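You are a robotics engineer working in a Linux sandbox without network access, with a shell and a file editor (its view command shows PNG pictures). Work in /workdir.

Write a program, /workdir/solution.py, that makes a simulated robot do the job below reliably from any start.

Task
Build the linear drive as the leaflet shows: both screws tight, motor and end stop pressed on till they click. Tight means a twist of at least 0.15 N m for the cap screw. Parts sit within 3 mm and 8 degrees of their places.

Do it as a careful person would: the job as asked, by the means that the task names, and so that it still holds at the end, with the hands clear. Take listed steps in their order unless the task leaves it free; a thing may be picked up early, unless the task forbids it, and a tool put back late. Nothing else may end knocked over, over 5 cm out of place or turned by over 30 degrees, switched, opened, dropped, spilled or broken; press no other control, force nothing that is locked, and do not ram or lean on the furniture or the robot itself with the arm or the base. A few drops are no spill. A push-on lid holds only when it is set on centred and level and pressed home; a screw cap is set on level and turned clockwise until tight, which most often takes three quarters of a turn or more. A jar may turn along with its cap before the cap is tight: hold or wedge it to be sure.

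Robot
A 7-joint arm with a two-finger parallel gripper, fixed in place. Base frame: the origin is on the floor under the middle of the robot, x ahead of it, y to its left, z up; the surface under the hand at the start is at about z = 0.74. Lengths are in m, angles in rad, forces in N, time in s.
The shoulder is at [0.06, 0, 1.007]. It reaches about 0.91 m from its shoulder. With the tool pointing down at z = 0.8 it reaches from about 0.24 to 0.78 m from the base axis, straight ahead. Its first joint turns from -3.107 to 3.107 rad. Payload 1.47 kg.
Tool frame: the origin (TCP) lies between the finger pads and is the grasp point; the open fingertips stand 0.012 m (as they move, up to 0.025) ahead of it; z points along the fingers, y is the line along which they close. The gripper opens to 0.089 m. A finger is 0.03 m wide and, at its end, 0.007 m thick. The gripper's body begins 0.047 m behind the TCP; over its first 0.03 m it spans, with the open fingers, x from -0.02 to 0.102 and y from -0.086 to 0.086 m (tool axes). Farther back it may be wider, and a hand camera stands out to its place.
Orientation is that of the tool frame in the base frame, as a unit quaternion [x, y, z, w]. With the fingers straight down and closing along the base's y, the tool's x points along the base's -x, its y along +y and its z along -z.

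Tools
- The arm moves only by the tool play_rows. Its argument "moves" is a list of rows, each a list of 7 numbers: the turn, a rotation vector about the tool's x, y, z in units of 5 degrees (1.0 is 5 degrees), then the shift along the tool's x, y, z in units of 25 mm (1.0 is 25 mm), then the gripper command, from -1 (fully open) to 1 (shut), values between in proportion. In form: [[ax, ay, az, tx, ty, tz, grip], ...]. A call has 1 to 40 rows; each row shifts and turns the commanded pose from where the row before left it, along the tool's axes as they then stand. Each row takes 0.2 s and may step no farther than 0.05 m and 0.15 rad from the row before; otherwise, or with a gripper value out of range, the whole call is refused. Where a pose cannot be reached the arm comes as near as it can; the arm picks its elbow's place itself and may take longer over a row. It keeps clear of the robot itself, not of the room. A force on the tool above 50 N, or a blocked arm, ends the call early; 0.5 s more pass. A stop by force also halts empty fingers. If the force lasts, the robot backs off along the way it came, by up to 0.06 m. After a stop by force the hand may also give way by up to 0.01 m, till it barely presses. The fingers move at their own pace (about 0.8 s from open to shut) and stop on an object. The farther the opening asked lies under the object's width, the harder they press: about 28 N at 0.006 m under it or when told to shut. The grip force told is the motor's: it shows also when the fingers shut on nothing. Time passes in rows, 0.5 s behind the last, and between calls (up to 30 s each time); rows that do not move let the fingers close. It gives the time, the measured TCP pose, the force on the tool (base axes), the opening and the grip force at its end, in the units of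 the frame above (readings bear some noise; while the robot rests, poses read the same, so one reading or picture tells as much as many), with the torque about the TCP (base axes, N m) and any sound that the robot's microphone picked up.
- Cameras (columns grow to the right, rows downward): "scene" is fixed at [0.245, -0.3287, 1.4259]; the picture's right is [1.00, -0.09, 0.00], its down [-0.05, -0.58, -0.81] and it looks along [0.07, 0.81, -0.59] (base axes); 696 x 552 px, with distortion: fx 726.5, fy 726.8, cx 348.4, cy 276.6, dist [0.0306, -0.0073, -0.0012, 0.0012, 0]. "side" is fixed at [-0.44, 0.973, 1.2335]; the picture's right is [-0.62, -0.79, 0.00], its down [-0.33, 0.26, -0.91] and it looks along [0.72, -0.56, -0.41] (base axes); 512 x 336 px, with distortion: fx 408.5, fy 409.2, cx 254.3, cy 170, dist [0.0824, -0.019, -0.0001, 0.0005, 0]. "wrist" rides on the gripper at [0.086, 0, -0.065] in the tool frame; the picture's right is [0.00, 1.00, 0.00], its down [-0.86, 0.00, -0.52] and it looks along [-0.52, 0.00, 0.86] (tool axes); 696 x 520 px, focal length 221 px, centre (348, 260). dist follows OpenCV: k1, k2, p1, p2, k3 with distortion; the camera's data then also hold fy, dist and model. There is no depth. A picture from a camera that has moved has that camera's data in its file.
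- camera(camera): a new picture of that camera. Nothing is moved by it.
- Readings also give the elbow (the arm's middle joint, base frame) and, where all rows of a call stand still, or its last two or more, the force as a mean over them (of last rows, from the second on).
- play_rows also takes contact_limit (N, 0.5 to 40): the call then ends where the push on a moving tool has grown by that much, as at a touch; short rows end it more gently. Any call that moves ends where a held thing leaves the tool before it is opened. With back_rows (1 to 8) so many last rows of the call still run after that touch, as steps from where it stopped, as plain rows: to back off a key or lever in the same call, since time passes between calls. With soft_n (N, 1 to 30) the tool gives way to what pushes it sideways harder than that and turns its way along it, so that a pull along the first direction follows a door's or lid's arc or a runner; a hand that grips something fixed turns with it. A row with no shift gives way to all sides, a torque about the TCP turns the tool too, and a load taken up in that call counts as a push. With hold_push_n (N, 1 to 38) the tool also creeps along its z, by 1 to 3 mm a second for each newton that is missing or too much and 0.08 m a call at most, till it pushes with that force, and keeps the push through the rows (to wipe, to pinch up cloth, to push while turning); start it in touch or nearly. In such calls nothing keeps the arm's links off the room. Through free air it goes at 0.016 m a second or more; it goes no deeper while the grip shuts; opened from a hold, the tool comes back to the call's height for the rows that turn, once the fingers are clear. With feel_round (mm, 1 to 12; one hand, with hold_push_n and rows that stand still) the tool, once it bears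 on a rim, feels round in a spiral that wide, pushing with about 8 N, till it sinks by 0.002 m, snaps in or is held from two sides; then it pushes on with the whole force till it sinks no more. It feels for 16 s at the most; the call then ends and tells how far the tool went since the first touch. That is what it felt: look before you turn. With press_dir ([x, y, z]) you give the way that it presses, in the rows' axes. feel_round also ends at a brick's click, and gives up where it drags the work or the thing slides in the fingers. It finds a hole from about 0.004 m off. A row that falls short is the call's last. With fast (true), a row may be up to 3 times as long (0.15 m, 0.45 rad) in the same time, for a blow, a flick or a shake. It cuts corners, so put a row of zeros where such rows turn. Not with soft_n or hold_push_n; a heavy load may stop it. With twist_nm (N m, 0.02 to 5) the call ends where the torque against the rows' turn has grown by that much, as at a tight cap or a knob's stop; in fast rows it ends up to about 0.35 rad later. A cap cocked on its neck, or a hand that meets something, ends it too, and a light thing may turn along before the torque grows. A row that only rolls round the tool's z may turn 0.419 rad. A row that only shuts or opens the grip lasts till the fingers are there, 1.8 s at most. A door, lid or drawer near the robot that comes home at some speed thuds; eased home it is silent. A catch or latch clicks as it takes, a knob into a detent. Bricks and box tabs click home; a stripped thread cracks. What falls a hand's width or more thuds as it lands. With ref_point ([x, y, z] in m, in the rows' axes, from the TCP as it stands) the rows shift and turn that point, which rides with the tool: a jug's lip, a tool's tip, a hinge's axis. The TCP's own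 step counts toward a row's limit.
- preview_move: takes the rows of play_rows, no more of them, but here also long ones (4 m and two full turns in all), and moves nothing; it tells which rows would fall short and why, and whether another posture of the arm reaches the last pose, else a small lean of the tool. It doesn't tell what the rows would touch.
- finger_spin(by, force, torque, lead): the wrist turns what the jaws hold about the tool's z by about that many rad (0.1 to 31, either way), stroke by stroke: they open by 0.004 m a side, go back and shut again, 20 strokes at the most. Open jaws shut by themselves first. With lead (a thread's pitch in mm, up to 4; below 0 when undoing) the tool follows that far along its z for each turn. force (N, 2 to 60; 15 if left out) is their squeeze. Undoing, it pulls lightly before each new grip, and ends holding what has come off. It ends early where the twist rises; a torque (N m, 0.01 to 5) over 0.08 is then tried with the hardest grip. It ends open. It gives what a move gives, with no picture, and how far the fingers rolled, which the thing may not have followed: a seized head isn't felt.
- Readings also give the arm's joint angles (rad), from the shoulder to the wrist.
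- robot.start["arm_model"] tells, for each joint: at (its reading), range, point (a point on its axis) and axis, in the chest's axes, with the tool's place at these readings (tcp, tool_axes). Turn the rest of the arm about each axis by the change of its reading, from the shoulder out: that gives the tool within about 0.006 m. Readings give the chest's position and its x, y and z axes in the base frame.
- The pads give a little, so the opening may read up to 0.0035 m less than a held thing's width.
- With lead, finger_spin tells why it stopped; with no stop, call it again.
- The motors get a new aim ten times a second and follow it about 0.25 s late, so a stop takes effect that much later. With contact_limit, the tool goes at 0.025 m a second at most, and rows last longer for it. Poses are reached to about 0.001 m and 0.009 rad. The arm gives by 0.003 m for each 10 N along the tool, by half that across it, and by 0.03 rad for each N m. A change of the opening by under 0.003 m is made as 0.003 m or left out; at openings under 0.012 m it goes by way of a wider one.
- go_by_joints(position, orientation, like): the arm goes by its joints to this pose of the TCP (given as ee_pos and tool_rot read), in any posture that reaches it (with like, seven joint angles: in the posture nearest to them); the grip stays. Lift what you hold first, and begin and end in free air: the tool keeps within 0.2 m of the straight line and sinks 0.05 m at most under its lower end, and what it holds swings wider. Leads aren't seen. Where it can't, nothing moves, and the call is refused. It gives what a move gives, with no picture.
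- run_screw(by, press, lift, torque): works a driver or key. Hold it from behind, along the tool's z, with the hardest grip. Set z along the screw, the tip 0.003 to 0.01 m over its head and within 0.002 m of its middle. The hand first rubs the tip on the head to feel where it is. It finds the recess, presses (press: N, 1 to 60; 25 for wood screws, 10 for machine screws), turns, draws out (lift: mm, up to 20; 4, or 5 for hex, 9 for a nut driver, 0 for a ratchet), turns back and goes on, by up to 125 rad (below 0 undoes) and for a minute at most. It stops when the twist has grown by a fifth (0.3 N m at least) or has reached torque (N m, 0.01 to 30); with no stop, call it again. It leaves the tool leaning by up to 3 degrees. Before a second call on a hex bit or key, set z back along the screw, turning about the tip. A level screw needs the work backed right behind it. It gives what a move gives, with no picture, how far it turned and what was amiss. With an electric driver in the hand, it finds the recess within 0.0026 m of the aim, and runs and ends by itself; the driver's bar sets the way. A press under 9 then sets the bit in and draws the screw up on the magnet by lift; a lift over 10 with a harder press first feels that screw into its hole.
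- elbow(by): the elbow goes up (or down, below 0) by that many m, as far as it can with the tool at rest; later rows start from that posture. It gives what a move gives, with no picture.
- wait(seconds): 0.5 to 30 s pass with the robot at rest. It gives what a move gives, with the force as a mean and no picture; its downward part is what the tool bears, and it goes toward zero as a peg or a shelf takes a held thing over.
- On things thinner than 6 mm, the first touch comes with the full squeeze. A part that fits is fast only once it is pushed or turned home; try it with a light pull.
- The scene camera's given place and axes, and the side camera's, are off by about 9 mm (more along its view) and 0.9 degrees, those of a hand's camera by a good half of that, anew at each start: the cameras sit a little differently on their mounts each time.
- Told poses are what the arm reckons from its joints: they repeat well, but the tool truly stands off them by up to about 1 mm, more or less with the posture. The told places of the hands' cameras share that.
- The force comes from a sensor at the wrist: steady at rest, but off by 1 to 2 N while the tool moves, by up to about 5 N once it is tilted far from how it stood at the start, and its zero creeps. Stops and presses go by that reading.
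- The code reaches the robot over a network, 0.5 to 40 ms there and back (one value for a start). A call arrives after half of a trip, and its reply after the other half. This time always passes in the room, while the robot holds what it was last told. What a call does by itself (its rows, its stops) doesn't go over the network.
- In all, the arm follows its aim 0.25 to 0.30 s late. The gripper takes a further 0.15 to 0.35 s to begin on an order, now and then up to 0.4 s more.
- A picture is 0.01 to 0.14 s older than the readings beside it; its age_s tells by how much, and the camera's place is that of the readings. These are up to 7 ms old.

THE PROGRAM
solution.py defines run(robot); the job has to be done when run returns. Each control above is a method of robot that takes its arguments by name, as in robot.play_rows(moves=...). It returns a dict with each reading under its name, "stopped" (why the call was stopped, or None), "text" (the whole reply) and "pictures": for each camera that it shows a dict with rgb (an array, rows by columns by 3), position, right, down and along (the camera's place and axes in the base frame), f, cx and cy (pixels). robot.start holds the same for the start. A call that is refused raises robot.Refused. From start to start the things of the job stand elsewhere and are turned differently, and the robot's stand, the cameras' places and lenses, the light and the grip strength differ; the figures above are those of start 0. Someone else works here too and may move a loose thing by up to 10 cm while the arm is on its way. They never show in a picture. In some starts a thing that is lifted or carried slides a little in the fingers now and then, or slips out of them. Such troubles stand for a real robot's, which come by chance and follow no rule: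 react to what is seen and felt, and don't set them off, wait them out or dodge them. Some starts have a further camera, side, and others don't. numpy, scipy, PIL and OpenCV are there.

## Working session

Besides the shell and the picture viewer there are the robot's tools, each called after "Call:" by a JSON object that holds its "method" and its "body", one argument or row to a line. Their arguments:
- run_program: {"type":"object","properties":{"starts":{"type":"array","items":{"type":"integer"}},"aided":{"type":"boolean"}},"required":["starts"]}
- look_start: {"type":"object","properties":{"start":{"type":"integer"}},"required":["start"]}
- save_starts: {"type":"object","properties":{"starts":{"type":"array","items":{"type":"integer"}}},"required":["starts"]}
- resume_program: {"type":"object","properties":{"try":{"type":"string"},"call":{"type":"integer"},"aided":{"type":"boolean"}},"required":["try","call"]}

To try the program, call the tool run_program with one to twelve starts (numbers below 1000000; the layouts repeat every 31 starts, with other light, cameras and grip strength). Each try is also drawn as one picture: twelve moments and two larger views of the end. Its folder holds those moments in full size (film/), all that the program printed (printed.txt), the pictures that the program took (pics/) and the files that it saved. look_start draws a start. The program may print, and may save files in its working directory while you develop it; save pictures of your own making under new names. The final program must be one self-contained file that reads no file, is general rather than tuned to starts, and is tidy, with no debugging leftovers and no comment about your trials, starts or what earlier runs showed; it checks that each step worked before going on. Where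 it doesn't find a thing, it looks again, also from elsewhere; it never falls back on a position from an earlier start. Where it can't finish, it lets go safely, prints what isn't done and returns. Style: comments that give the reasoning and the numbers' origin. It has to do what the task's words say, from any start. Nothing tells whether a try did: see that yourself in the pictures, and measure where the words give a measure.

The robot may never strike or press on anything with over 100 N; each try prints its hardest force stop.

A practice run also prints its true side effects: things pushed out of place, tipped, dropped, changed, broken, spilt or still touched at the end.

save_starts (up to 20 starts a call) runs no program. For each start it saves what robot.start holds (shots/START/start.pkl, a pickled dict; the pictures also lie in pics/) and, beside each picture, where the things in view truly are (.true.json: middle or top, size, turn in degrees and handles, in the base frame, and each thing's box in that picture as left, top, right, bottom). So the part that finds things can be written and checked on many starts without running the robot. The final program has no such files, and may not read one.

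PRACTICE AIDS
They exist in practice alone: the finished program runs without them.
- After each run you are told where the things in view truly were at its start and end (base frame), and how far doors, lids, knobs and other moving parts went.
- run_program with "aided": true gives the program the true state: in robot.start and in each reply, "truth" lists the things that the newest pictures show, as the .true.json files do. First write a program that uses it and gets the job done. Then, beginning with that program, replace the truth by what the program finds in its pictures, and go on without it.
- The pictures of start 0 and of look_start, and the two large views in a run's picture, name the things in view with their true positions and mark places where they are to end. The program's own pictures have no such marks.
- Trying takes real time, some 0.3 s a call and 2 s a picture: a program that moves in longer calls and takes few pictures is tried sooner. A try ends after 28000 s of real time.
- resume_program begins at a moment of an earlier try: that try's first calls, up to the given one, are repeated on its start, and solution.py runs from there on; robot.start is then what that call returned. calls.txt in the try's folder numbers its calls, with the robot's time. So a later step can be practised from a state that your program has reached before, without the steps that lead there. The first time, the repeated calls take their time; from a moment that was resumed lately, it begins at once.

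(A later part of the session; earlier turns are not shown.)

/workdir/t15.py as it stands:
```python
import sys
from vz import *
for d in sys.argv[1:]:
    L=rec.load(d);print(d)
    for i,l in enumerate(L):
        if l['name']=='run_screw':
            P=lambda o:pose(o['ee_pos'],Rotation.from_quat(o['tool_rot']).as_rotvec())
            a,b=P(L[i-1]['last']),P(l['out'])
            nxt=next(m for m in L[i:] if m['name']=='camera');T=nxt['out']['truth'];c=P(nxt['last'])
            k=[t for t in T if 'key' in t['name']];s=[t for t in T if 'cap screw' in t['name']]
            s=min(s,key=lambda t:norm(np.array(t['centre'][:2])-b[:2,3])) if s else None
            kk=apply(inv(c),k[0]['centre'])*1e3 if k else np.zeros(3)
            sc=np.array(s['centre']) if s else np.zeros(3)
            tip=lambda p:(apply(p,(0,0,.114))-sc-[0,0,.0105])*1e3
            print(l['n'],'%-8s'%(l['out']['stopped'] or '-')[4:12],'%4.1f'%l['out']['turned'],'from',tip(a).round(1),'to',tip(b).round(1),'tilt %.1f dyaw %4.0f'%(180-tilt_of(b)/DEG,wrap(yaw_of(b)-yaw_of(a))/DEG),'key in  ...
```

```bash
cd /workdir; python lg.py 028 | cut -c1-150
```

```text
== 028_start65
201 264s INSTALL spindle
    223 293s hold err (-0.2 2.2 0.1|0 tilt 0/0)
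308 412s INSTALL screw
    324 430s hold err (-0.7 -0.1 0.4|0 tilt 0/2) SLID [0.3252 0.     1.2069] -0.0
334 441s INSTALL key
    365 574s hold err (0.1 -2.1 1.4|-0 tilt 1/3)
    369 627s hold err (0.2 -2.1 1.9|0 tilt 0/3)
    376 694s hold err (-0.1 -1.0 7.1|-0 tilt 0/6)
   !! 377 700s tighten Trouble('the hand met something')
  PUT ASIDE key
    384 714s hold err (-0.4 -1.2 7.1|-0 tilt 0/6)
    390 719s hold err (-0.2 -1.2 6.6|-0 tilt 0/6)
    393 721s hold err (0.1 -1.0 6.5|-0 tilt 0/6)
    397 724s hold err (0.2 -0.9 6.3|-0 tilt 0/6)
    402 728s hold err (-0.0 -0.7 6.4|-0 tilt 0/6)
    409 734s hold err (-0.3 -1.0 6.5|-0 tilt 0/6)
    416 740s hold err (-0.2 -1.2 6.3|-0 tilt 0/6)
    423 746s hold err (-0.0 -1.2 6.6|-0 tilt 0/6)
    430 752s hold err (0.1 -0.9 6.4|-0 tilt 0/6)
    434 755s hold err (0.6 -0.6 6.2|-0 tilt 0/6)
    441 761s hold err (0.8 -0.9 6.5|-0 tilt 0/6)
    445 764s hold err (0.2 -0.9 6.6|-0 tilt 0/6)
    449 767s hold err (0.6 -0.3 6.5|-0 tilt 0/6)
    456 773s hold err (0.6 -0.4 6.4|-0 tilt 0/6)
   !! 457 774s insert Trouble("the key won't go home")
  PUT ASIDE key
    462 778s hold err (0.7 -0.6 7.1|-0 tilt 0/6)
    468 783s hold err (0.9 -1.0 6.1|-0 tilt 0/6)
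    477 791s hold err (0.4 -0.5 6.2|-0 tilt 0/6)
    481 794s hold err (0.5 -0.6 6.3|-0 tilt 0/6)
    488 800s hold err (0.5 0.1 6.1|-0 tilt 0/6)
    492 803s hold err (0.9 -0.5 6.4|-0 tilt 0/6)
    498 808s hold err (0.2 -0.4 6.3|-0 tilt 0/6)
    505 814s hold err (0.6 -0.6 6.4|-0 tilt 1/6)
    510 819s hold err (0.7 -1.0 6.4|-0 tilt 0/7)
    520 828s hold err (2.0 -0.7 5.3|-0 tilt 1/7)
    524 831s hold err (1.5 -1.1 5.4|-0 tilt 0/8)
    531 837s hold err (2.3 -0.9 5.6|0 tilt 0/8)
    540 845s hold err (1.7 -1.3 5.3|-0 tilt 0/8)
    552 856s hold err (2.2 -2.1 4.5|0 tilt 0/9)
   !! 553 857s insert Trouble("the key won't go home")
  PUT ASIDE key
    558 860s hold err (2.1 -1.3 4.6|0 tilt 0/9)
    565 866s hold err (2.8 -1.6 4.8|-0 tilt 0/9)
    577 877s hold err (2.7 -2.1 4.5|0 tilt 1/9)
    589 888s hold err (2.5 -1.8 4.6|-0 tilt 0/9)
    595 893s hold err (2.6 -2.7 4.4|0 tilt 0/10)
    602 898s hold err (2.7 -1.9 4.3|-0 tilt 0/10)
    611 906s hold err (2.4 -2.5 4.4|-0 tilt 0/9)
    620 914s hold err (2.4 -2.0 4.2|0 tilt 0/9)
    627 920s hold err (2.3 -1.4 4.4|-0 tilt 0/9)
    634 926s hold err (2.4 -2.4 4.3|0 tilt 0/9)
    646 936s hold err (3.2 -1.7 4.5|-0 tilt 0/10)
    654 943s hold err (2.2 -2.2 4.1|-0 tilt 0/10)
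    666 954s hold err (2.3 -2.4 4.3|0 tilt 0/10)
    678 964s hold err (2.9 -2.2 4.2|-0 tilt 1/10)
   !! 679 965s insert Trouble("the key won't go home")
  PUT ASIDE key
    684 969s hold err (2.3 -1.9 4.5|0 tilt 0/10)
    690 974s hold err (2.9 -2.3 4.2|-0 tilt 0/10)
    697 980s hold err (2.7 -1.9 3.9|-0 tilt 0/10)
    703 985s hold err (2.2 -1.9 4.3|0 tilt 0/10)
    715 995s hold err (2.5 -2.2 4.0|0 tilt 0/10)
    725 1004s hold err (2.3 -1.9 4.2|-0 tilt 1/9)
    735 1013s hold err (3.0 -2.7 3.9|-0 tilt 1/10)
    744 1020s hold err (2.9 -2.7 4.2|-0 tilt 0/10)
    752 1027s hold err (2.4 -2.1 4.0|-0 tilt 0/10)
    763 1037s hold err (2.7 -2.1 3.9|0 tilt 0/10)
    772 1045s hold err (2.9 -2.3 4.0|0 tilt 0/10)
    782 1054s hold err (2.4 -2.7 3.8|0 tilt 1/10)
    786 1057s hold err (2.4 -2.4 4.0|-0 tilt 0/10)
    798 1067s hold err (3.2 -2.5 4.1|-0 tilt 0/10)
   !! 799 1068s insert Trouble("the key won't go home")
  PUT ASIDE key
    804 1072s hold err (2.9 -2.5 4.4|0 tilt 0/10)
    810 1077s hold err (3.0 -2.3 4.2|0 tilt 0/10)
    820 1086s hold err (2.4 -2.6 4.1|-0 tilt 0/10)
    832 1096s hold err (2.7 -2.7 3.8|0 tilt 0/10)
    837 1100s hold err (2.9 -3.0 4.1|-0 tilt 0/10)
    846 1108s hold err (2.4 -2.7 3.9|0 tilt 1/10)
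    854 1115s hold err (3.1 -2.8 3.8|0 tilt 0/10)
    859 1120s hold err (2.6 -2.9 3.8|-0 tilt 0/10)
    869 1128s hold err (3.0 -2.6 4.1|-0 tilt 0/10)
    881 1139s hold err (3.3 -2.6 3.7|-0 tilt 0/10)
    891 1148s hold err (3.1 -2.8 3.8|-0 tilt 0/10)
    898 1154s hold err (3.0 -2.9 3.8|-0 tilt 0/11)
    906 1161s hold err (2.9 -2.9 3.8|-0 tilt 0/11)
    917 1170s hold err (2.7 -2.1 4.8|-0 tilt 0/11)
   !! 918 1172s insert Trouble("the key won't go home")
  PUT ASIDE key
    923 1175s hold err (2.8 -2.5 4.6|-0 tilt 1/10)
    931 1182s hold err (2.2 -2.5 4.0|-0 tilt 0/11)
    941 1191s hold err (2.6 -2.8 3.9|-0 tilt 0/10)
    948 1197s hold err (2.5 -2.7 3.8|-0 tilt 0/10)
    958 1206s hold err (3.1 -2.3 3.8|-0 tilt 0/10)
    967 1213s hold err (2.3 -2.8 3.9|0 tilt 0/10)
    975 1220s hold err (3.1 -2.7 4.9|-0 tilt 0/11)
    980 1224s hold err (3.1 -3.0 4.7|-0 tilt 0/11)
    989 1232s hold err (2.9 -2.9 4.9|-0 tilt 0/11)
    997 1239s hold err (2.9 -2.5 4.0|0 tilt 0/10)
    1009 1250s hold err (2.9 -3.1 3.7|-0 tilt 0/10)
    1021 1260s hold err (2.9 -2.7 3.9|-0 tilt 0/10)
    1028 1266s hold err (2.6 -3.2 3.8|-0 tilt 0/10)
    1034 1271s hold err (3.1 -3.1 3.6|-0 tilt 1/11)
   !! 1035 1272s insert Trouble("the key won't go home")
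  PUT ASIDE key
    1040 1276s hold err (3.0 -2.6 4.2|-0 tilt 0/11)
    1047 1282s hold err (3.1 -3.0 3.7|-0 tilt 0/10)
    1058 1292s hold err (3.0 -2.6 4.6|0 tilt 1/11)
    1066 1299s hold err (3.8 -3.1 3.8|0 tilt 0/11)
    1071 1303s hold err (3.0 -3.0 4.7|0 tilt 0/11)
    1076 1307s hold err (3.5 -2.8 3.8|-0 tilt 0/11)
    1086 1316s hold err (3.7 -2.4 4.7|-0 tilt 0/11)
    1093 1322s hold err (-2.7 2.3 3.0|-0 tilt 10/11) SLID [16.6351  0.      1.4485] 9.8
   1101 1335s LOOK AGAIN key [0.5632 0.2057 0.8   ] lastfit 0.82 280 (-2.8 2.7 2.0|0 tilt 1/2)
   closely key 1.46 [0.5672 0.2045 0.7952]
   1114 1349s found key [0.5653 0.2027 0.7976] (-0.7 -0.3 -0.4|-0 tilt 2/2)
    n0.0 -11.4 -14.1 n0.0 n0.0 T0.3 1142 1515s tight (-0.1 -0.3 -0.5|0 tilt 0/0)
    1166 1720s hold err (-0.1 -0.7 -0.8|0 tilt 1/0) SLID [ 3.1537 -0.      5.1177] 1.9
    1177 1813s hold err (-1.4 1.4 -0.6|0 tilt 2/3) SLID [-4.3132 -0.     -0.9271] -2.4
    1184 1886s hold err (-0.1 2.8 0.4|-0 tilt 1/3) SLID [ 5.179   0.     10.1912] 3.0
    1191 1912s hold err (0.6 -3.3 1.5|-0 tilt 2/4)
    1205 1996s hold err (3.4 1.4 -0.5|-0 tilt 3/4)
    n0.0 -7.2 n0.0 n0.0 n2.6 n0.0  the arm has no room here 0.0 -12.7 n3.8 T0.3 1211 2022s tight (-0.6 -0.2 0.5|0 tilt 0/0)
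1232 2051s INSTALL orange bearing
   !! 1247 2070s travel Trouble('a part has slipped out of the fingers')
   1248 2072s LOOK AGAIN orange bearing [0.2959 0.4567 0.8154] lastfit 0.45 59 (124.9 21.7 69.4|0 tilt 0/0)
   closely orange bearing 1.48 [0.2563 0.4515 0.746 ]
   1269 2095s found orange bearing [0.2563 0.4515 0.746 ] (0.3 -0.5 0.0|0 tilt 0/0)
1332 2196s INSTALL half nut
   !! 1347 2216s pick Trouble('a part has slipped out of the fingers')
   1348 2218s LOOK AGAIN half nut [0.2886 0.3859 0.7729] lastfit 0.32 49 (0.6 -1.1 19.9|-0 tilt 0/0)
   closely half nut 1.84 [0.2833 0.3986 0.7476]
   1362 2234s found half nut [0.2833 0.3986 0.7476] (0.3 -0.4 0.6|-8 tilt 91/90)
  SHIFT half nut
1424 2322s INSTALL half nut
  SHIFT half nut
   1449 2356s LOOK AGAIN half nut [0.1988 0.4815 0.7544] lastfit 0.75 80 (0.8 -0.5 1.4|0 tilt 0/0)
   closely half nut 1.90 [0.1983 0.4814 0.753 ]
   1461 2368s found half nut [0.1983 0.4814 0.753 ] (0.3 -0.6 0.0|-1 tilt 0/0)
    1482 2400s hold err (0.8 -1.0 -0.1|8 tilt 0/0)
    seam -5.0 [40.0, -140.0] housing -45
    seam 0.0 [44.0, -136.0] housing -45
1548 2508s INSTALL motor
   !! 1563 2527s travel Trouble('a part has slipped out of the fingers')
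   1564 2528s LOOK AGAIN motor [0.4339 0.2468 0.8029] lastfit 0.72 113 (-15.1 115.8 24.9|0 tilt 0/1)
    STRAYED end stop (32.1 -35.0 0.0|0 tilt 0/0)
   closely motor 1.61 [0.4694 0.2853 0.7586]
   1590 2559s found motor [0.4694 0.2853 0.7586] (0.4 -0.7 -0.4|0 tilt 90/90)
   1590 2559s LOOK AGAIN end stop [0.4171 0.292  0.749 ] lastfit 0.77 352 (32.1 -35.0 0.0|0 tilt 0/0)
   closely end stop 1.66 [0.3853 0.3272 0.749 ]
   1612 2589s found end stop [0.3853 0.3272 0.749 ] (0.3 0.2 0.0|0 tilt 0/0)
  SHIFT motor
    STRAYED end stop (0.3 0.2 0.0|0 tilt 0/0)
   1639 2630s LOOK AGAIN end stop [0.3853 0.3272 0.749 ] lastfit 0.40 134 (0.3 0.2 0.0|0 tilt 0/0)
   closely end stop 1.70 [0.3853 0.3273 0.749 ]
   1667 2663s found end stop [0.3853 0.3273 0.749 ] (0.3 0.3 0.0|0 tilt 0/0)
   1667 2663s LOOK AGAIN motor [0.6157 0.2898 0.7869] lastfit 0.80 271 (0.7 -0.2 -0.1|0 tilt 0/0)
   closely motor 1.33 [0.6147 0.2901 0.7868]
   1689 2693s found motor [0.6149 0.2899 0.7855] (-0.1 -0.1 -1.5|0 tilt 0/0)
1721 2742s INSTALL end stop
END 1751 2781.5 cpu 223 MB 293
== 028_start68
320 449s INSTALL key
    348 536s hold err (-0.4 -0.7 -0.9|0 tilt 1/1) SLID [8.6809 0.     0.4299] 5.1
    413 958s hold err (-0.1 -2.2 -0.5|-0 tilt 3/3)
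    426 1016s hold err (-0.1 -3.5 1.0|-0 tilt 6/4) SLID [ 3.418  -0.     -1.2859] 1.9
    433 1044s hold err (1.7 3.6 0.6|-0 tilt 6/5)
    438 1068s hold err (1.6 2.5 0.1|-0 tilt 6/5)
    445 1092s hold err (0.6 3.4 -0.0|0 tilt 6/5)
   !! 445 1092s tighten Stuck('a screw is not tight')
  PUT ASIDE key
    450 1098s hold err (0.6 3.1 0.9|-0 tilt 1/1) SLID [ 1.0736  0.     -1.539 ] 0.7
    459 1106s hold err (-0.2 2.9 0.8|0 tilt 1/2)
    463 1110s hold err (0.4 3.2 0.8|0 tilt 0/1)
    467 1113s hold err (-0.2 3.4 0.6|0 tilt 0/1)
    474 1119s hold err (0.1 3.6 0.5|0 tilt 0/1)
    481 1126s hold err (-0.1 2.8 0.6|0 tilt 0/2)
    488 1132s hold err (0.2 3.9 0.8|0 tilt 0/1)
    493 1136s hold err (0.1 3.5 0.8|0 tilt 0/2)
    500 1143s hold err (-0.1 3.1 0.7|-0 tilt 0/2)
    507 1149s hold err (0.1 3.4 0.7|0 tilt 0/2)
    514 1155s hold err (0.5 3.6 0.5|-0 tilt 0/2)
    521 1161s hold err (0.2 2.9 0.6|-0 tilt 0/2)
    528 1168s hold err (0.2 3.3 0.5|-0 tilt 0/2)
    535 1174s hold err (-0.1 2.9 0.8|-0 tilt 0/2)
   !! 536 1175s insert Trouble("the key won't go home")
END 539 1182.3 cpu 90 MB 293
== 028_start69
   closely end stop 1.59 [0.4042 0.1965 0.749 ]
   closely screw 1.48 [0.4082 0.467  0.7464]
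   closely screw 1.76 [0.211  0.3782 0.7505]
296 415s INSTALL cover
  SHIFT cover
    349 500s hold err (-0.5 -0.6 -0.2|0 tilt 1/1) SLID [ 0.3591 -0.      0.6212] 1.4
    377 531s hold err (-0.8 -0.5 -0.0|0 tilt 2/2) SLID [-0.4021 -0.     -0.7647] -1.7
    383 538s inserted h 1.2 lean 0 guide (-0.4 0.2 -0.1|0 tilt 0/0) calls 52
422 588s INSTALL screw
  SHIFT screw
   459 640s LOOK AGAIN screw [0.5301 0.1784 0.7463] lastfit 0.24 53 (-0.9 0.4 1.3|0 tilt 76/75)
   closely screw 1.58 [0.5304 0.1785 0.7471]
   472 654s found screw [0.5304 0.1785 0.7471] (-0.6 0.5 2.1|0 tilt 72/75)
  SHIFT screw
    491 683s hold err (-0.7 1.1 3.5|0 tilt 0/6)
   497 692s LOOK AGAIN screw [0.5306 0.1776 0.7547] lastfit 0.21 38 (-0.4 2.6 4.7|0 tilt 0/0)
   closely screw 1.77 [0.5302 0.1756 0.7505]
   510 709s found screw [0.5302 0.1756 0.7505] (-0.8 0.6 0.5|0 tilt 0/0)
539 756s INSTALL key
    605 1240s hold err (-2.3 1.3 -0.5|0 tilt 2/1)
    612 1311s hold err (-2.2 0.4 -0.9|0 tilt 2/1)
    619 1382s hold err (-0.6 0.3 -1.5|0 tilt 1/2) SLID [-4.4208 -0.     -0.0253] -2.5
    n0.0 n0.0 n0.0 n0.0 n0.0  it turns freely and follows no thread 8.4 n0.0 n0.0 n0.0 n0.0  the arm has no room here 0.0 n0.0 -4.0 n0.0 T0.3 657 1694
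    689 1935s hold err (-0.4 -1.6 -2.2|0 tilt 4/2)
    699 2076s hold err (1.0 0.4 -2.2|1 tilt 3/2)
    712 2192s hold err (0.2 -1.3 -2.3|1 tilt 3/2)
    719 2255s hold err (-0.2 2.1 -2.0|0 tilt 3/0)
    n2.5  the bit has slid off the head 0.0 n0.0 n5.4 n0.0 n0.0  it turns freely and follows no thread 7.2 n0.0 -12.8 T0.3 722 2279s tight (-1.0 1.5 -
    729 2289s hold err (0.1 -0.2 -0.7|-0 tilt 0/1) SLID [ 0.0201  0.     -1.7499] -0.0
781 2366s INSTALL ring
    796 2385s hold err (-1.9 2.3 -0.2|0 tilt 0/0)
843 2455s INSTALL half nut
    seam 3.0 [49.0, -131.0] housing -45
951 2618s INSTALL end stop
END 989 2669.6 cpu 192 MB 298
== 028_start70
294 413s INSTALL screw
   !! 307 430s pick Trouble('the fingers did not close on the screw')
   307 430s LOOK AGAIN screw [0.4532 0.1213 0.7505] lastfit 0.86 76 (0.2 1.3 0.5|0 tilt 0/0)
   closely screw 0.00 [0.4506 0.1175 0.7511]
   closely screw 1.40 [0.4316 0.1912 0.7464]
   338 466s found screw [0.4316 0.1912 0.7464] (0.6 0.2 0.4|0 tilt 76/76)
  SHIFT screw
   !! 351 488s pick Trouble('the fingers met something on their way to the screw')
   351 488s LOOK AGAIN screw [0.4294 0.1892 0.7464] lastfit 0.82 40 (-1.6 -1.8 0.4|0 tilt 76/76)
   closely screw 1.48 [0.4316 0.1913 0.7462]
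   364 503s found screw [0.4316 0.1913 0.7462] (0.6 0.3 0.2|0 tilt 77/76)
  SHIFT screw
  364 503s pick screw [0.4316 0.1913 0.7462] w 13 lean -47 cost 3.6
   !! REFUSED go_by_joints [0.492 0.126 0.817] [ 0.45  0.13 -0.01  2.44  2.04  0.   -0.35] from [0.344, -0.044, 0.054, 2.716, 2.304, 0.431, 0.487] it 
   !! REFUSED go_by_joints [0.555 0.053 0.816] [ 0.32  0.39  0.06  2.12  2.11 -0.38 -1.58] from [0.389, 0.131, 0.042, 2.442, 2.033, 0.007, -0.342] it 
    391 542s hold err (-0.0 1.8 2.1|0 tilt 0/1)
   402 556s LOOK AGAIN screw [0.5742 0.05   0.7531] lastfit 0.08 12 (0.2 2.0 3.1|0 tilt 0/0)
   closely screw 1.69 [0.5739 0.0483 0.7505]
   416 572s found screw [0.5739 0.0483 0.7505] (-0.1 0.3 0.5|0 tilt 0/0)
446 618s INSTALL key
    466 645s hold err (3.9 -1.5 0.7|0 tilt 4/3) SLID [ 7.7203 -0.      9.4071] 4.5
    473 714s hold err (0.8 3.5 0.1|-0 tilt 3/1)
    480 785s hold err (0.1 3.7 0.3|-0 tilt 3/1)
    484 855s hold err (1.9 3.1 1.0|-0 tilt 3/1)
    491 926s hold err (0.7 2.7 0.3|-1 tilt 2/2) SLID [-0.9803  0.      4.8262] -0.6
   !! 496 960s tighten Trouble('a part has slipped out of the fingers')
   497 961s LOOK AGAIN key [0.4452 0.4326 0.8653] lastfit 0.82 227 (11.2 0.6 1.3|70 tilt 2/2)
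   closely key 1.43 [0.4801 0.41   0.7502]
   515 982s found key [0.4801 0.41   0.7502] (-0.9 -1.0 1.2|1 tilt 88/90)
  SHIFT key
   545 1038s LOOK AGAIN key [0.6181 0.0648 0.75  ] lastfit 0.66 47 (0.1 -1.2 1.0|-3 tilt 88/90)
   closely key 1.67 [0.6175 0.0659 0.7485]
   556 1051s found key [0.6175 0.0659 0.7485] (-0.5 -0.1 -0.5|-1 tilt 89/90)
  SHIFT key
   !! 567 1079s pick Trouble('the fingers did not close on the key')
   567 1079s LOOK AGAIN key [0.6177 0.0655 0.7485] lastfit 0.74 114 (-0.3 -0.5 -0.5|-0 tilt 89/90)
Traceback (most recent call last):
  File "solution.py", line 2011, in run
  File "solution.py", line 1897, in run
  File "solution.py", line 1746, in screws
  File "solution.py", line 1948, in g
  File "solution.py", line 1580, in install
  File "solution.py", line 1948, in g
  File "solution.py", line 1314, in persist
  File "solution.py", line 1948, in g
  File "solution.py", line 1393, in look_again
    found = next(filter(None, (look() for look in tries)), None)
  File "solution.py", line 1393, in <genexpr>
    found = next(filter(None, (look() for look in tries)), None)
  File "solution.py", line 1349, in look_closely
  File "solution.py", line 1167, in views
  File "solution.py", line 1055, in rate
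  File "solution.py", line 1042, in clearance
< truncated lines 282-290 >
...y black bearing 0.17 [0.3133 0.431  0.7838]
   closely black bearing 1.32 [0.3398 0.4298 0.7455]
   166 236s found black bearing [0.3398 0.4298 0.7455] (-0.2 -0.2 0.5|0 tilt 0/0)
320 427s INSTALL cover
    339 457s hold err (0.5 -0.4 0.0|-0 tilt 1/1) SLID [0.3777 0.     0.6301] 1.4
382 516s INSTALL screw
  SHIFT screw
   414 560s LOOK AGAIN screw [0.3464 0.4177 0.7463] lastfit 0.17 50 (-0.6 -0.3 0.3|0 tilt 89/89)
   closely screw 1.58 [0.3471 0.4182 0.7466]
   429 576s found screw [0.3471 0.4182 0.7466] (0.1 0.2 0.6|0 tilt 91/89)
  SHIFT screw
   457 615s LOOK AGAIN screw [0.3466 0.417  0.7465] lastfit 0.40 53 (-0.4 0.0 0.5|0 tilt 91/89)
   closely screw 1.56 [0.347  0.4167 0.7464]
   471 632s found screw [0.347  0.4167 0.7464] (0.0 -0.3 0.4|0 tilt 89/89)
  SHIFT screw
   493 669s LOOK AGAIN screw [0.3462 0.4168 0.7463] lastfit 0.26 50 (0.2 -1.2 0.3|0 tilt 89/89)
   closely screw 1.56 [0.3461 0.4172 0.7468]
   508 685s found screw [0.3461 0.4172 0.7468] (0.1 -0.8 0.8|0 tilt 92/89)
  SHIFT screw
   531 721s LOOK AGAIN screw [0.3458 0.4173 0.7467] lastfit 0.37 41 (-0.2 -0.7 0.7|0 tilt 92/89)
   closely screw 1.62 [0.3459 0.4174 0.7464]
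   546 739s found screw [0.3459 0.4174 0.7464] (-0.1 -0.6 0.4|0 tilt 89/89)
  SHIFT screw
   576 783s LOOK AGAIN screw [0.3468 0.4171 0.7461] lastfit 0.59 49 (0.8 -0.9 0.1|0 tilt 89/89)
   closely screw 1.60 [0.3466 0.4178 0.7465]
   590 799s found screw [0.3466 0.4178 0.7465] (0.6 -0.2 0.5|0 tilt 90/89)
  SHIFT screw
   611 832s LOOK AGAIN screw [0.3462 0.4175 0.7463] lastfit 0.48 59 (1.2 0.5 0.3|0 tilt 90/89)
   closely screw 1.53 [0.3457 0.4175 0.7464]
   623 845s found screw [0.3457 0.4175 0.7464] (0.7 0.5 0.4|0 tilt 88/89)
  SHIFT screw
   646 884s LOOK AGAIN screw [0.3462 0.4166 0.746 ] lastfit 0.28 51 (0.2 0.6 -0.0|0 tilt 88/89)
   closely screw 1.53 [0.3461 0.4164 0.7463]
   658 897s found screw [0.3461 0.4164 0.7463] (0.1 0.4 0.3|0 tilt 86/89)
  SHIFT screw
   684 933s LOOK AGAIN screw [0.3459 0.4176 0.7512] lastfit 0.30 59 (0.9 0.6 1.2|0 tilt 0/0)
   closely screw 1.70 [0.3452 0.4165 0.7505]
   698 948s found screw [0.3452 0.4165 0.7505] (0.2 -0.5 0.5|0 tilt 0/0)
720 977s INSTALL key
    828 1976s hold err (-1.2 -0.7 -0.8|0 tilt 1/0) SLID [ 3.3114  0.     -0.479 ] 1.9
   !! 842 2117s tighten Stuck('a screw is not tight')
  PUT ASIDE key
END 869 2153.7 cpu 197 MB 304
== 028_start75
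146 210s INSTALL pinion
   !! 158 229s pick Trouble('the fingers did not close on the pinion')
   158 229s LOOK AGAIN pinion [0.0347 0.5484 0.752 ] lastfit 0.90 213 (-1.3 0.4 0.0|0 tilt 0/0)
   closely pinion 0.37 [-0.0213  0.4934  0.7887]
   closely pinion 1.86 [0.1153 0.5201 0.752 ]
   192 269s found pinion [0.1153 0.5201 0.752 ] (-0.7 0.1 0.0|0 tilt 0/0)
    235 331s inserted h 0.3 lean 0 guide (-0.1 -0.1 -0.1|0 tilt 0/0) calls 43
291 398s INSTALL cover
  291 398s pick cover [0.1483 0.7394 0.7477] w 45 lean 0 cost 7.0
    334 466s inserted h 0.5 lean -0 guide (0.1 -0.2 -0.1|0 tilt 0/0) calls 43
404 554s INSTALL key
    442 762s hold err (-1.0 2.1 -0.1|0 tilt 1/1)
    449 819s hold err (-0.0 2.2 -0.3|0 tilt 1/1)
    454 870s hold err (-0.5 2.2 0.1|0 tilt 2/2)
    461 932s hold err (0.4 2.2 -0.3|1 tilt 2/1)
    465 998s hold err (-0.5 -2.7 -0.5|0 tilt 2/2)
    478 1142s hold err (2.9 1.2 -0.2|-0 tilt 2/1)
    485 1213s hold err (3.1 0.1 -0.3|-0 tilt 2/0)
    n0.0 n0.0  it turns freely and follows no thread 8.8 -2.5 -4.7 -13.2 n0.0 n0.0 n0.0 n0.0 T0.3 491 1240s tight (-0.4 0.6 0.5|0 tilt 0/0)
    497 1248s hold err (-1.4 -1.9 -3.4|1 tilt 14/17) SLID [19.2967 -0.     -7.9693] 11.3
    T1.1 503 1278s tight (2.4 3.4 -8.5|0 tilt 0/7)
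    509 1288s hold err (-0.3 3.2 -3.2|0 tilt 0/4)
    517 1296s hold err (0.5 2.2 -0.8|0 tilt 2/3) SLID [ 2.9078  0.     -2.9131] 2.1
    524 1302s hold err (0.1 2.5 -1.1|0 tilt 0/3)
    531 1309s hold err (0.3 2.4 -1.1|0 tilt 0/3)
    544 1321s hold err (1.1 2.7 -0.8|0 tilt 0/3)
    551 1328s hold err (0.7 2.6 -0.8|0 tilt 0/3)
    555 1331s hold err (0.1 2.1 -1.0|-0 tilt 0/3)
    561 1336s hold err (0.2 2.8 -1.0|-0 tilt 0/3)
583 1364s INSTALL orange bearing
    599 1384s hold err (-2.3 1.9 0.3|0 tilt 0/0)
    605 1394s hold err (-3.1 2.3 0.2|0 tilt 7/5) SLID [ 1.6749  0.     -1.485 ] 6.4
    612 1400s hold err (-2.8 1.9 -7.6|0 tilt 3/13) SLID [6.3024 0.     4.5741] 3.6
    616 1404s hold err (-2.6 2.0 -8.5|0 tilt 0/10)
    623 1411s hold err (-2.6 2.2 -8.5|0 tilt 1/9)
    630 1418s hold err (-2.4 2.4 -8.6|0 tilt 1/9)
    637 1425s hold err (-2.0 2.2 -8.4|0 tilt 0/10)
    641 1430s inserted h 6.4 lean -48 guide (2.7 -3.0 -6.6|1 tilt 0/5) calls 58
   645 1438s LOOK AGAIN orange bearing [0.3245 0.5665 0.802 ] lastfit 0.19 258 (-1.5 2.5 -14.0|0 tilt 0/5)
   closely orange bearing 1.30 [0.3258 0.565  0.8158]
   663 1461s found orange bearing [0.3258 0.565  0.8158] (-0.2 1.0 -0.2|0 tilt 5/5)
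    inspect False 0.61 seat (-0.6 -0.1 -14.0|0 tilt 0/5)
    686 1498s hold err (0.4 -0.4 -0.1|0 tilt 1/2) SLID [ 0.1538  0.     -0.5951] 1.4
    699 1509s hold err (1.4 -0.5 -0.1|0 tilt 3/4) SLID [ 0.29  0.   -0.81] 2.1
    706 1515s hold err (0.1 -0.1 2.4|0 tilt 1/11) SLID [-1.8649  0.     -1.665 ] 0.0
    713 1522s hold err (0.3 0.1 3.0|0 tilt 0/12)
    718 1526s hold err (0.6 0.0 3.5|0 tilt 1/17) SLID [-0.6166 -0.     -0.8572] 0.7
    725 1532s hold err (0.2 0.4 3.8|0 tilt 0/18)
    730 1536s hold err (0.0 -0.0 4.8|0 tilt 2/20) SLID [-0.3348 -0.     -0.856 ] 1.4
    734 1540s hold err (0.8 -0.7 4.3|0 tilt 0/16)
    741 1550s hold err (0.1 -0.0 2.8|0 tilt 3/8) SLID [0.7135 0.     1.6447] -2.9
    748 1556s hold err (0.1 -0.1 2.1|0 tilt 0/8)
    754 1561s hold err (1.1 0.0 1.0|0 tilt 1/6) SLID [1.3054 0.     1.1655] 0.0
    766 1573s hold err (-0.3 -0.5 0.3|0 tilt 4/3) SLID [-0.7503  0.      0.9932] -3.6
   !! 767 1574s insert Trouble("the orange bearing won't go home")
  PUT ASIDE orange bearing
   !! 768 1584s travel Trouble('a part has slipped out of the fingers')
   769 1585s LOOK AGAIN orange bearing [0.2904 0.4921 0.8722] lastfit 0.37 148 (-36.6 -72.9 56.2|0 tilt 3/3)
   closely orange bearing 0.80 [0.2286 0.4979 0.774 ]
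   closely orange bearing 0.83 [0.1882 0.4778 0.7602]
   closely orange bearing 0.46 [0.2761 0.4425 0.7605]
   closely orange bearing 0.82 [0.3117 0.492  0.7776]
   closely orange bearing 0.00 [0.2823 0.4392 0.7454]
   closely orange bearing 1.23 [0.2919 0.538  0.8107]
   907 1788s found orange bearing [0.2919 0.538  0.8107] (-0.1 1.0 -0.3|0 tilt 49/130)
  SHIFT orange bearing
    931 1831s hold err (0.2 1.1 -2.5|0 tilt 5/171) SLID [-0.5239  0.      1.8993] 4.3
   944 1848s LOOK AGAIN orange bearing [0.5286 0.1704 0.7454] lastfit 0.37 141 (0.6 0.4 -0.6|0 tilt 0/180)
   closely orange bearing 1.36 [0.5283 0.171  0.746 ]
   957 1862s found orange bearing [0.5283 0.171  0.746 ] (0.3 1.0 0.0|0 tilt 0/180)
985 1919s INSTALL ring
   !! 995 1932s pick Trouble('the fingers met something on their way to the ring')
   995 1932s LOOK AGAIN ring [0.2806 0.4369 0.745 ] lastfit 0.60 143 (-2.4 0.9 0.0|0 tilt 0/0)
   closely ring 1.49 [0.2822 0.4367 0.745 ]
   1009 1948s found ring [0.2822 0.4367 0.745 ] (-0.8 0.7 0.0|0 tilt 0/0)
1080 2058s INSTALL half nut
  SHIFT half nut
  CLEAR WAY half nut
  SHIFT motor
  SHIFT half nut
    1157 2174s hold err (0.7 -0.1 -0.2|8 tilt 0/1)
    seam -4.0 [41.0, -139.0] housing -45
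    seam 1.5 [45.0, -135.0] housing -45
1281 2385s INSTALL end stop
   1313 2430s LOOK AGAIN end stop [0.3252 0.5673 0.928 ] lastfit 0.18 104 (1.2 -1.7 67.0|0 tilt 0/0)
   closely end stop 0.44 [0.3347 0.5678 0.9248]
   closely end stop 1.88 [0.3235 0.5689 0.8603]
   1355 2485s found end stop [0.3235 0.5689 0.8603] (-0.5 -0.1 -0.7|0 tilt 0/0)
    inspect False 0.98 seat (0.6 -2.6 67.0|0 tilt 0/0)
    1376 2516s hold err (-2.7 0.2 1.1|0 tilt 2/0) SLID [ 0.1548  0.     -1.3328] 2.1
   1391 2539s LOOK AGAIN end stop [0.3723 0.5407 0.928 ] lastfit 0.13 59 (-59.7 -66.3 179.0|0 tilt 0/0)
   closely end stop 0.31 [0.3765 0.526  0.9098]
   closely end stop 1.64 [0.4309 0.6073 0.749 ]
   1426 2580s found end stop [0.4309 0.6073 0.749 ] (-1.1 0.3 0.0|0 tilt 0/0)
    inspect False 0.75 seat (-107.3 -40.5 179.0|0 tilt 0/0)
   1458 2629s LOOK AGAIN end stop [0.3188 0.5885 0.928 ] lastfit 0.25 120 (3.8 -15.5 127.0|0 tilt 0/180)
   closely end stop 1.58 [0.3142 0.6039 0.8017]
   1472 2646s found end stop [0.3142 0.6039 0.8017] (-0.8 -0.1 0.7|0 tilt 0/180)
    inspect False 0.93 seat (9.9 -37.6 127.0|0 tilt 0/180)
   !! 1473 2653s travel Trouble('there is no free way for the hand')
   !! 1474 2656s travel Trouble('there is no free way for the hand')
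  1474 2656s pick end stop [0.3142 0.6039 0.8017] w 26 lean -15 cost 3.3
   !! 1475 2659s travel Trouble('there is no free way for the hand')
  1475 2659s pick end stop [0.3142 0.6039 0.8017] w 26 lean -15 cost 4.3
   !! 1476 2662s travel Trouble('there is no free way for the hand')
  1476 2662s pick end stop [0.3142 0.6039 0.8017] w 26 lean -15 cost 5.3
   !! 1477 2666s travel Trouble('there is no free way for the hand')
  1477 2666s pick end stop [0.3142 0.6039 0.8017] w 26 lean -15 cost 6.3
   !! 1478 2671s travel Trouble('there is no free way for the hand')
  1478 2671s pick end stop [0.3142 0.6039 0.8017] w 26 lean -15 cost 7.3
   !! 1479 2674s travel Trouble('there is no free way for the hand')
  1479 2674s pick end stop [0.3142 0.6039 0.8017] w 26 lean -15 cost 8.3
   !! 1480 2677s travel Trouble('there is no free way for the hand')
  1480 2677s pick end stop [0.3142 0.6039 0.8017] w 26 lean -15 cost 9.3
   !! 1481 2681s travel Trouble('there is no free way for the hand')
   !! 1481 2681s persist Stuck(Trouble('there is no free way for the hand'))
END 1482 2683.3 cpu 343 MB 298
== 028_start84
   closely half nut 1.71 [0.6503 0.3802 0.753 ]
   closely screw 1.48 [ 0.4227 -0.0029  0.7583]
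279 384s INSTALL cover
  SHIFT cover
409 571s INSTALL key
    449 766s hold err (2.7 -1.8 -1.4|-0 tilt 2/2) SLID [ 5.5877 -0.      0.6495] 3.2
    474 970s hold err (-0.9 -0.2 -2.1|-0 tilt 3/3)
    481 993s hold err (1.6 -1.8 -3.1|-1 tilt 3/0)
    486 1016s hold err (1.3 -2.1 -3.2|-1 tilt 3/2)
    493 1090s hold err (2.2 -1.3 -1.0|-0 tilt 2/3) SLID [ 6.7082  0.     -0.5199] 3.8
    507 1193s hold err (2.8 -0.1 -1.3|-0 tilt 3/2)
    521 1302s hold err (2.6 -1.1 -2.1|-0 tilt 3/3)
    528 1333s hold err (2.5 0.2 -1.4|-0 tilt 4/3)
    535 1411s hold err (3.2 -3.2 0.0|-0 tilt 6/3) SLID [-3.3935  0.     -1.1293] -2.0
   !! 535 1411s tighten Stuck('a screw is not tight')
  PUT ASIDE key
    539 1417s hold err (3.9 -1.7 -0.4|-0 tilt 0/4)
    546 1424s hold err (4.2 -2.4 -0.5|-0 tilt 1/5)
    553 1430s hold err (3.8 -2.3 -0.4|-1 tilt 0/5)
    557 1434s hold err (4.5 -1.8 -0.3|-0 tilt 1/5)
    561 1438s hold err (3.7 -2.1 -0.3|-1 tilt 0/5)
    568 1444s hold err (4.2 -1.8 -0.5|-0 tilt 0/5)
    575 1450s hold err (4.7 -1.4 -0.5|-0 tilt 0/5)
    582 1457s hold err (3.9 -1.7 -0.4|-1 tilt 1/5)
    589 1463s hold err (3.8 -1.6 -0.4|-0 tilt 0/4)
    593 1467s hold err (4.2 -2.2 -0.4|-1 tilt 0/5)
    600 1473s hold err (4.6 -2.5 -0.5|-0 tilt 0/5)
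    605 1478s hold err (3.7 -2.7 -0.3|-0 tilt 0/5)
    612 1484s hold err (3.9 -2.7 -0.5|-0 tilt 0/4)
    617 1488s hold err (3.9 -1.8 -0.4|-0 tilt 1/5)
   !! 618 1490s insert Trouble("the key won't go home")
END 621 1496.9 cpu 111 MB 304
== 028_start91
156 219s INSTALL pinion
  156 219s pick pinion [0.3513 0.0835 0.752 ] w 20 lean 0 cost 3.3
236 320s INSTALL cover
  CLEAR WAY cover
   !! 236 320s clear_way Trouble('the hand has no room for the cover')
   236 320s LOOK AGAIN cover [0.6412 0.4848 0.7477] lastfit 0.77 208 (-0.8 0.8 -0.3|-0 tilt 0/0)
   closely cover 1.78 [0.6415 0.4847 0.7477]
   257 345s found cover [0.6415 0.4847 0.7477] (-0.5 0.7 -0.3|-0 tilt 0/0)
  CLEAR WAY cover
   !! 257 345s clear_way Trouble('the hand has no room for the cover')
   257 345s LOOK AGAIN cover [0.6415 0.4847 0.7477] lastfit 0.81 1173 (-0.5 0.7 -0.3|-0 tilt 0/0)
   closely cover 1.79 [0.6416 0.4845 0.7477]
   278 402s found cover [0.6416 0.4845 0.7477] (-0.4 0.5 -0.3|-0 tilt 0/0)
  CLEAR WAY cover
   !! 278 402s clear_way Trouble('the hand has no room for the cover')
   278 402s LOOK AGAIN cover [0.6416 0.4845 0.7477] lastfit 0.82 1170 (-0.4 0.5 -0.3|-0 tilt 0/0)
   closely cover 1.75 [0.6416 0.4846 0.7477]
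   299 458s found cover [0.6416 0.4846 0.7477] (-0.4 0.6 -0.3|-1 tilt 0/0)
  CLEAR WAY cover
   !! 299 458s clear_way Trouble('the hand has no room for the cover')
   299 458s LOOK AGAIN cover [0.6416 0.4846 0.7477] lastfit 0.78 1174 (-0.4 0.6 -0.3|-1 tilt 0/0)
   closely cover 1.78 [0.6415 0.4844 0.7477]
   320 513s found cover [0.6415 0.4844 0.7477] (-0.5 0.4 -0.3|-0 tilt 0/0)
  CLEAR WAY cover
   !! 320 513s clear_way Trouble('the hand has no room for the cover')
   320 513s LOOK AGAIN cover [0.6415 0.4844 0.7477] lastfit 0.80 1171 (-0.5 0.4 -0.3|-0 tilt 0/0)
   closely cover 1.78 [0.6416 0.4846 0.7477]
   341 569s found cover [0.6416 0.4846 0.7477] (-0.4 0.6 -0.3|-1 tilt 0/0)
  CLEAR WAY cover
   !! 341 569s clear_way Trouble('the hand has no room for the cover')
   341 569s LOOK AGAIN cover [0.6416 0.4846 0.7477] lastfit 0.81 1173 (-0.4 0.6 -0.3|-1 tilt 0/0)
   closely cover 1.78 [0.6416 0.4845 0.7477]
   364 629s found cover [0.6416 0.4845 0.7477] (-0.4 0.5 -0.3|-0 tilt 0/0)
  CLEAR WAY cover
   !! 364 629s clear_way Trouble('the hand has no room for the cover')
   364 629s LOOK AGAIN cover [0.6416 0.4845 0.7477] lastfit 0.81 1173 (-0.4 0.5 -0.3|-0 tilt 0/0)
   closely cover 1.78 [0.6416 0.4845 0.7477]
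   385 685s found cover [0.6416 0.4845 0.7477] (-0.4 0.5 -0.3|-0 tilt 0/0)
  CLEAR WAY cover
   !! 385 685s clear_way Trouble('the hand has no room for the cover')
   385 685s LOOK AGAIN cover [0.6416 0.4845 0.7477] lastfit 0.81 1171 (-0.4 0.5 -0.3|-0 tilt 0/0)
   closely cover 1.78 [0.6416 0.4846 0.7477]
   406 740s found cover [0.6416 0.4846 0.7477] (-0.4 0.6 -0.3|-0 tilt 0/0)
  CLEAR WAY cover
   !! 406 740s clear_way Trouble('the hand has no room for the cover')
   406 740s LOOK AGAIN cover [0.6416 0.4846 0.7477] lastfit 0.82 1174 (-0.4 0.6 -0.3|-0 tilt 0/0)
   closely cover 1.79 [0.6415 0.4846 0.7477]
   427 796s found cover [0.6415 0.4846 0.7477] (-0.5 0.6 -0.3|-0 tilt 0/0)
  CLEAR WAY cover
   !! 427 796s clear_way Trouble('the hand has no room for the cover')
   427 796s LOOK AGAIN cover [0.6415 0.4846 0.7477] lastfit 0.82 1171 (-0.5 0.6 -0.3|-0 tilt 0/0)
   closely cover 1.78 [0.6415 0.4847 0.7477]
   448 852s found cover [0.6415 0.4847 0.7477] (-0.5 0.7 -0.3|-0 tilt 0/0)
  CLEAR WAY cover
   !! 448 852s clear_way Trouble('the hand has no room for the cover')
   448 852s LOOK AGAIN cover [0.6415 0.4847 0.7477] lastfit 0.82 1172 (-0.5 0.7 -0.3|-0 tilt 0/0)
   closely cover 1.78 [0.6416 0.4846 0.7477]
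   471 912s found cover [0.6416 0.4846 0.7477] (-0.4 0.6 -0.3|-0 tilt 0/0)
  CLEAR WAY cover
   !! 471 912s clear_way Trouble('the hand has no room for the cover')
   !! 471 912s persist Stuck(Trouble('the hand has no room for the cover'))
END 472 948.3 cpu 478 MB 295
```

```bash
cd /workdir
python t15.py 028_start65 028_start68 028_start73 | cut -c1-135
```

```text
028_start65
358 bit has   0.0 from [-0.2  0.5  5.1] to [-1.4  4.1 -0.6] tilt 2.0 dyaw  -35 key in hand [-1.3 -0.1 58.8] scr z 0.796 F [-1. -2.  6.]
363          11.4 from [-1.1  0.2  7.1] to [-2.1 -4.1  5.2] tilt 1.4 dyaw  122 key in hand [-4.2  0.2 60.9] scr z 0.794 F [ 0. -0. -1.]
367          14.1 from [-2.3 -4.1  7. ] to [-1.  -3.8  1.7] tilt 1.8 dyaw    8 key in hand [-4.1  0.3 61.4] scr z 0.791 F [-0. -0. -1.]
374 bit has   0.0 from [-1.1 -4.3  5.2] to [-2.2  1.5  6.7] tilt 1.5 dyaw -179 key in hand [-1.3 -0.2 66.7] scr z 0.79 F [-0. -1.  0.]
1136 bit has   0.0 from [ 0.6 -1.6  5.2] to [-1.  -0.1 -0.8] tilt 0.9 dyaw  115 key in hand [-0.7 -0.6 60.2] scr z 0.79 F [-0. -1. -0.]
1141 twist ha  0.3 from [ 0.2 -0.9  7. ] to [ 2.8  0.9 -4.6] tilt 1.4 dyaw   56 key in hand [-1.5 -0.3 59.5] scr z 0.789 F [ 0. -1. -0.
1150 bit has   0.0 from [2.2 1.2 5.6] to [-4.8  4.3 -0.1] tilt 2.2 dyaw  113 key in hand [-1.2 -0.7 59.8] scr z 0.796 F [-0. -1.  0.]
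1157           7.2 from [2.6 1.4 7. ] to [-1.9 -5.6  4.8] tilt 1.3 dyaw  -92 key in hand [-1.9  0.4 59.2] scr z 0.794 F [-0. -1. -1.]
1164 bit has   0.0 from [-1.6 -5.8  6.5] to [-3.4 -2.1  4.1] tilt 1.4 dyaw  -87 key in hand [-1.2 -0.3 64.3] scr z 0.794 F [-1. -2.  5.
1168 bit has   0.0 from [-2.1 -2.5 11.8] to [-4.5  3.3  4.6] tilt 1.3 dyaw  -79 key in hand [-1.9 -0.4 64.2] scr z 0.793 F [ 0. -1. -0.
1175 bit has   2.6 from [-0.5 -0.8 13.5] to [-0.1  8.6  2.7] tilt 1.9 dyaw  162 key in hand [-4.3  0.7 63.7] scr z 0.792 F [ 0. -1.  1.
1182 bit has   0.0 from [-4.2 -7.5 11. ] to [-4.9 -3.6 10.3] tilt 1.3 dyaw -179 key in hand [-3.8 -1.3 74.7] scr z 0.792 F [-0.  0. -1.
1189 arm has   0.0 from [-0.3 -3.  20.8] to [ 0.2 -2.9 14.9] tilt 0.7 dyaw    0 key in hand [-4.1 -0.8 75.9] scr z 0.792 F [-0. -0. -0.
1196          12.7 from [-4.2  0.7 25.1] to [  2.7 -10.   19.9] tilt 2.7 dyaw   13 key in hand [-6.2  1.8 73.8] scr z 0.789 F [-0. -1. 
1203 bit has   3.8 from [  3.3 -10.4  20.3] to [  6.1 -17.    6.3] tilt 2.7 dyaw   -1 key in hand [-5.8  3.6 73.6] scr z 0.789 F [-0. -
1210 twist ha  0.3 from [ 3.7 -9.9 20.5] to [-10.2  -4.4   9.5] tilt 4.5 dyaw -111 key in hand [-5.8  1.4 73.7] scr z 0.789 F [-0.  0. 
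028_start68
346           4.6 from [0.5 0.3 7. ] to [-8.4 -2.4  5.4] tilt 0.8 dyaw  -66 key in hand [-1.2  0.  59.1] scr z 0.795 F [-1. -0. -1.]
353 bit has   0.0 from [-0.7  0.2  5.6] to [ 6.   1.6 -0.8] tilt 2.5 dyaw -157 key in hand [-1.8  0.3 59. ] scr z 0.795 F [-1. -1.  1.]
360 bit has   0.0 from [-1.1  1.1  6.6] to [ 3.4  7.  -0.6] tilt 2.3 dyaw  -87 key in hand [-0.7  0.1 59.2] scr z 0.794 F [-0. -1. -0.]
367 bit has   4.0 from [1.2 2.9 6.8] to [  9.1  -0.5 -13.1] tilt 1.8 dyaw   46 key in hand [-1.   0.2 59.5] scr z 0.794 F [-0. -0.  0.]
374 bit has   3.4 from [-2.3  0.2  5.4] to [  8.4  -2.1 -13.2] tilt 2.6 dyaw   36 key in hand [-2.1 -0.2 58.8] scr z 0.794 F [-0. -0.  
381 bit has   0.0 from [1.  1.2 5.2] to [ 11.7   4.6 -13.2] tilt 3.6 dyaw -179 key in hand [-2.3 -0.1 58.9] scr z 0.794 F [-0. -0.  0.]
387 bit has   3.8 from [-1.5  3.2  5. ] to [ 10.3  -0.1 -13.3] tilt 3.4 dyaw   76 key in hand [-2.1 -0.  59.2] scr z 0.794 F [-0. -0.  
394 bit has   4.0 from [ 0.2 -0.9  4.2] to [  6.3  -6.2 -13.1] tilt 3.0 dyaw   13 key in hand [-2.   0.4 59.2] scr z 0.794 F [-0. -0.  
399 bit has   4.4 from [-0.6  1.2  2.1] to [  7.5  -3.5 -13.4] tilt 2.8 dyaw    7 key in hand [-1.7 -0.4 59. ] scr z 0.794 F [-0. -0.  
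404 bit has   0.0 from [1.2 3.1 1.3] to [ 17.    6.6 -17.6] tilt 4.2 dyaw -165 key in hand [-2.4 -0.6 59.3] scr z 0.794 F [-1. -0. -1.]
411 bit has   4.0 from [-3.1  0.6  1.7] to [  8.7  -3.  -13.4] tilt 3.0 dyaw   46 key in hand [-2.6  0.3 59.3] scr z 0.794 F [-0. -0.  
417 bit has   0.0 from [1.7 0.7 0.2] to [ 17.2   4.3 -16.1] tilt 4.0 dyaw -179 key in hand [-2.1 -0.6 59.4] scr z 0.794 F [-1. -0. -1.]
424 bit has   4.1 from [-1.5  3.1  1.3] to [  9.5  -1.2 -13.4] tilt 3.7 dyaw   61 key in hand [-2.5 -0.2 59.5] scr z 0.794 F [-0. -0.  
431 bit has   0.0 from [ 1.8  0.3 -0.4] to [ 16.6   8.  -21.5] tilt 4.6 dyaw -144 key in hand [-2.9 -0.1 59.1] scr z 0.794 F [-0. -1. -
436 bit has   1.7 from [ 2.7  2.6 -1.2] to [14.7 10.4 -5.7] tilt 4.5 dyaw -142 key in hand [-1.9 -0.8 58.6] scr z 0.794 F [-1. -1. -1.]
443 bit has   1.7 from [ 4.1  4.  -1.4] to [15.5  9.3 -7.1] tilt 4.5 dyaw -118 key in hand [-2.3 -0.9 58.5] scr z 0.794 F [-1. -1. -1.]
028_start73
743          10.6 from [0.3 0.6 8.6] to [-1.9 -1.2  4. ] tilt 0.1 dyaw  -55 key in hand [-0.2  0.  60.4] scr z 0.794 F [ 0. -0. -1.]
747 bit has   0.0 from [-1.9 -2.   5.3] to [-3.1 -3.7 -0.4] tilt 0.3 dyaw -156 key in hand [-0.1 -0.8 60.1] scr z 0.794 F [-0. -0.  0.]
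754 bit has   0.0 from [-3.5 -2.5  6.1] to [-5.1 -0.7 -0.1] tilt 0.0 dyaw  -83 key in hand [-0.3 -0.3 59.6] scr z 0.793 F [-0. -1.  0.]
761 bit has   0.0 from [-2.2 -0.1  5.6] to [-2.6  4.1 -0.4] tilt 0.7 dyaw  -79 key in hand [ 0.1 -0.3 59.3] scr z 0.793 F [ 0. -0. -0.]
768 bit has   0.0 from [-4.1 -1.9  7.6] to [-7.5 -0.3  0. ] tilt 0.4 dyaw  -72 key in hand [ 0.3  0.3 59.9] scr z 0.792 F [-0.  0. -0.]
775 bit has   0.0 from [-1.3 -3.7  9.3] to [-2.7  1.3  0.4] tilt 0.6 dyaw  -93 key in hand [-0.1  0.4 60.1] scr z 0.791 F [ 0.  0. -0.]
779 bit has   0.0 from [-3.6  0.1  8. ] to [-4.9  2.  -0.4] tilt 0.0 dyaw  -91 key in hand [ 0.2  0.3 59.3] scr z 0.791 F [-0.  0. -1.]
784 bit has   0.0 from [-2.6 -3.9  9.7] to [-3.2 -6.1 -0. ] tilt 0.0 dyaw  -69 key in hand [ 0.3  0.5 59.7] scr z 0.79 F [ 0. -0.  0.]
791 bit has   0.0 from [-2.5 -2.9  9.1] to [-5.  -0.6 -0.3] tilt 0.3 dyaw  -69 key in hand [ 0.2  0.3 59.5] scr z 0.79 F [ 0.  0. -1.]
798 bit has   0.0 from [-1.3 -0.3  9.2] to [-3.6  2.3  0. ] tilt 0.2 dyaw  -91 key in hand [ 0.2 -0.3 59.7] scr z 0.789 F [ 0. -0. -1.]
805 bit has   0.0 from [-3.9 -2.  10.8] to [-4.4  0.5  0. ] tilt 0.1 dyaw  -69 key in hand [-0.   0.1 58.8] scr z 0.789 F [ 0. -0. -1.]
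812 bit has   0.0 from [-0.8 -1.9 11.2] to [-4.1 -2.1  0.1] tilt 0.2 dyaw  -93 key in hand [ 0.1  0.3 59.7] scr z 0.789 F [ 0. -1. -1.]
819 bit has   0.0 from [-2.8  0.6 10.9] to [-5.6  0.7 -0.1] tilt 0.1 dyaw  -93 key in hand [-0.2 -0.1 59. ] scr z 0.789 F [ 0. -0. -1.]
826 bit has   0.0 from [-2.1 -3.3  9.8] to [-1.6 -0.5 -0.1] tilt 0.3 dyaw  -93 key in hand [-0.2  0.3 59.2] scr z 0.789 F [ 0. -1. -1.]
833 bit has   0.0 from [-2.3  1.5 10.1] to [-5.   3.2 -0.1] tilt 0.1 dyaw  -94 key in hand [-0.5 -0.1 58.8] scr z 0.789 F [ 0. -1. -1.]
840 bit has   0.0 from [-1.4  3.4  9.7] to [-4.1  5.2 -0.1] tilt 0.7 dyaw  -93 key in hand [-0.2 -0.5 59.8] scr z 0.789 F [ 0. -1. -1.]
```

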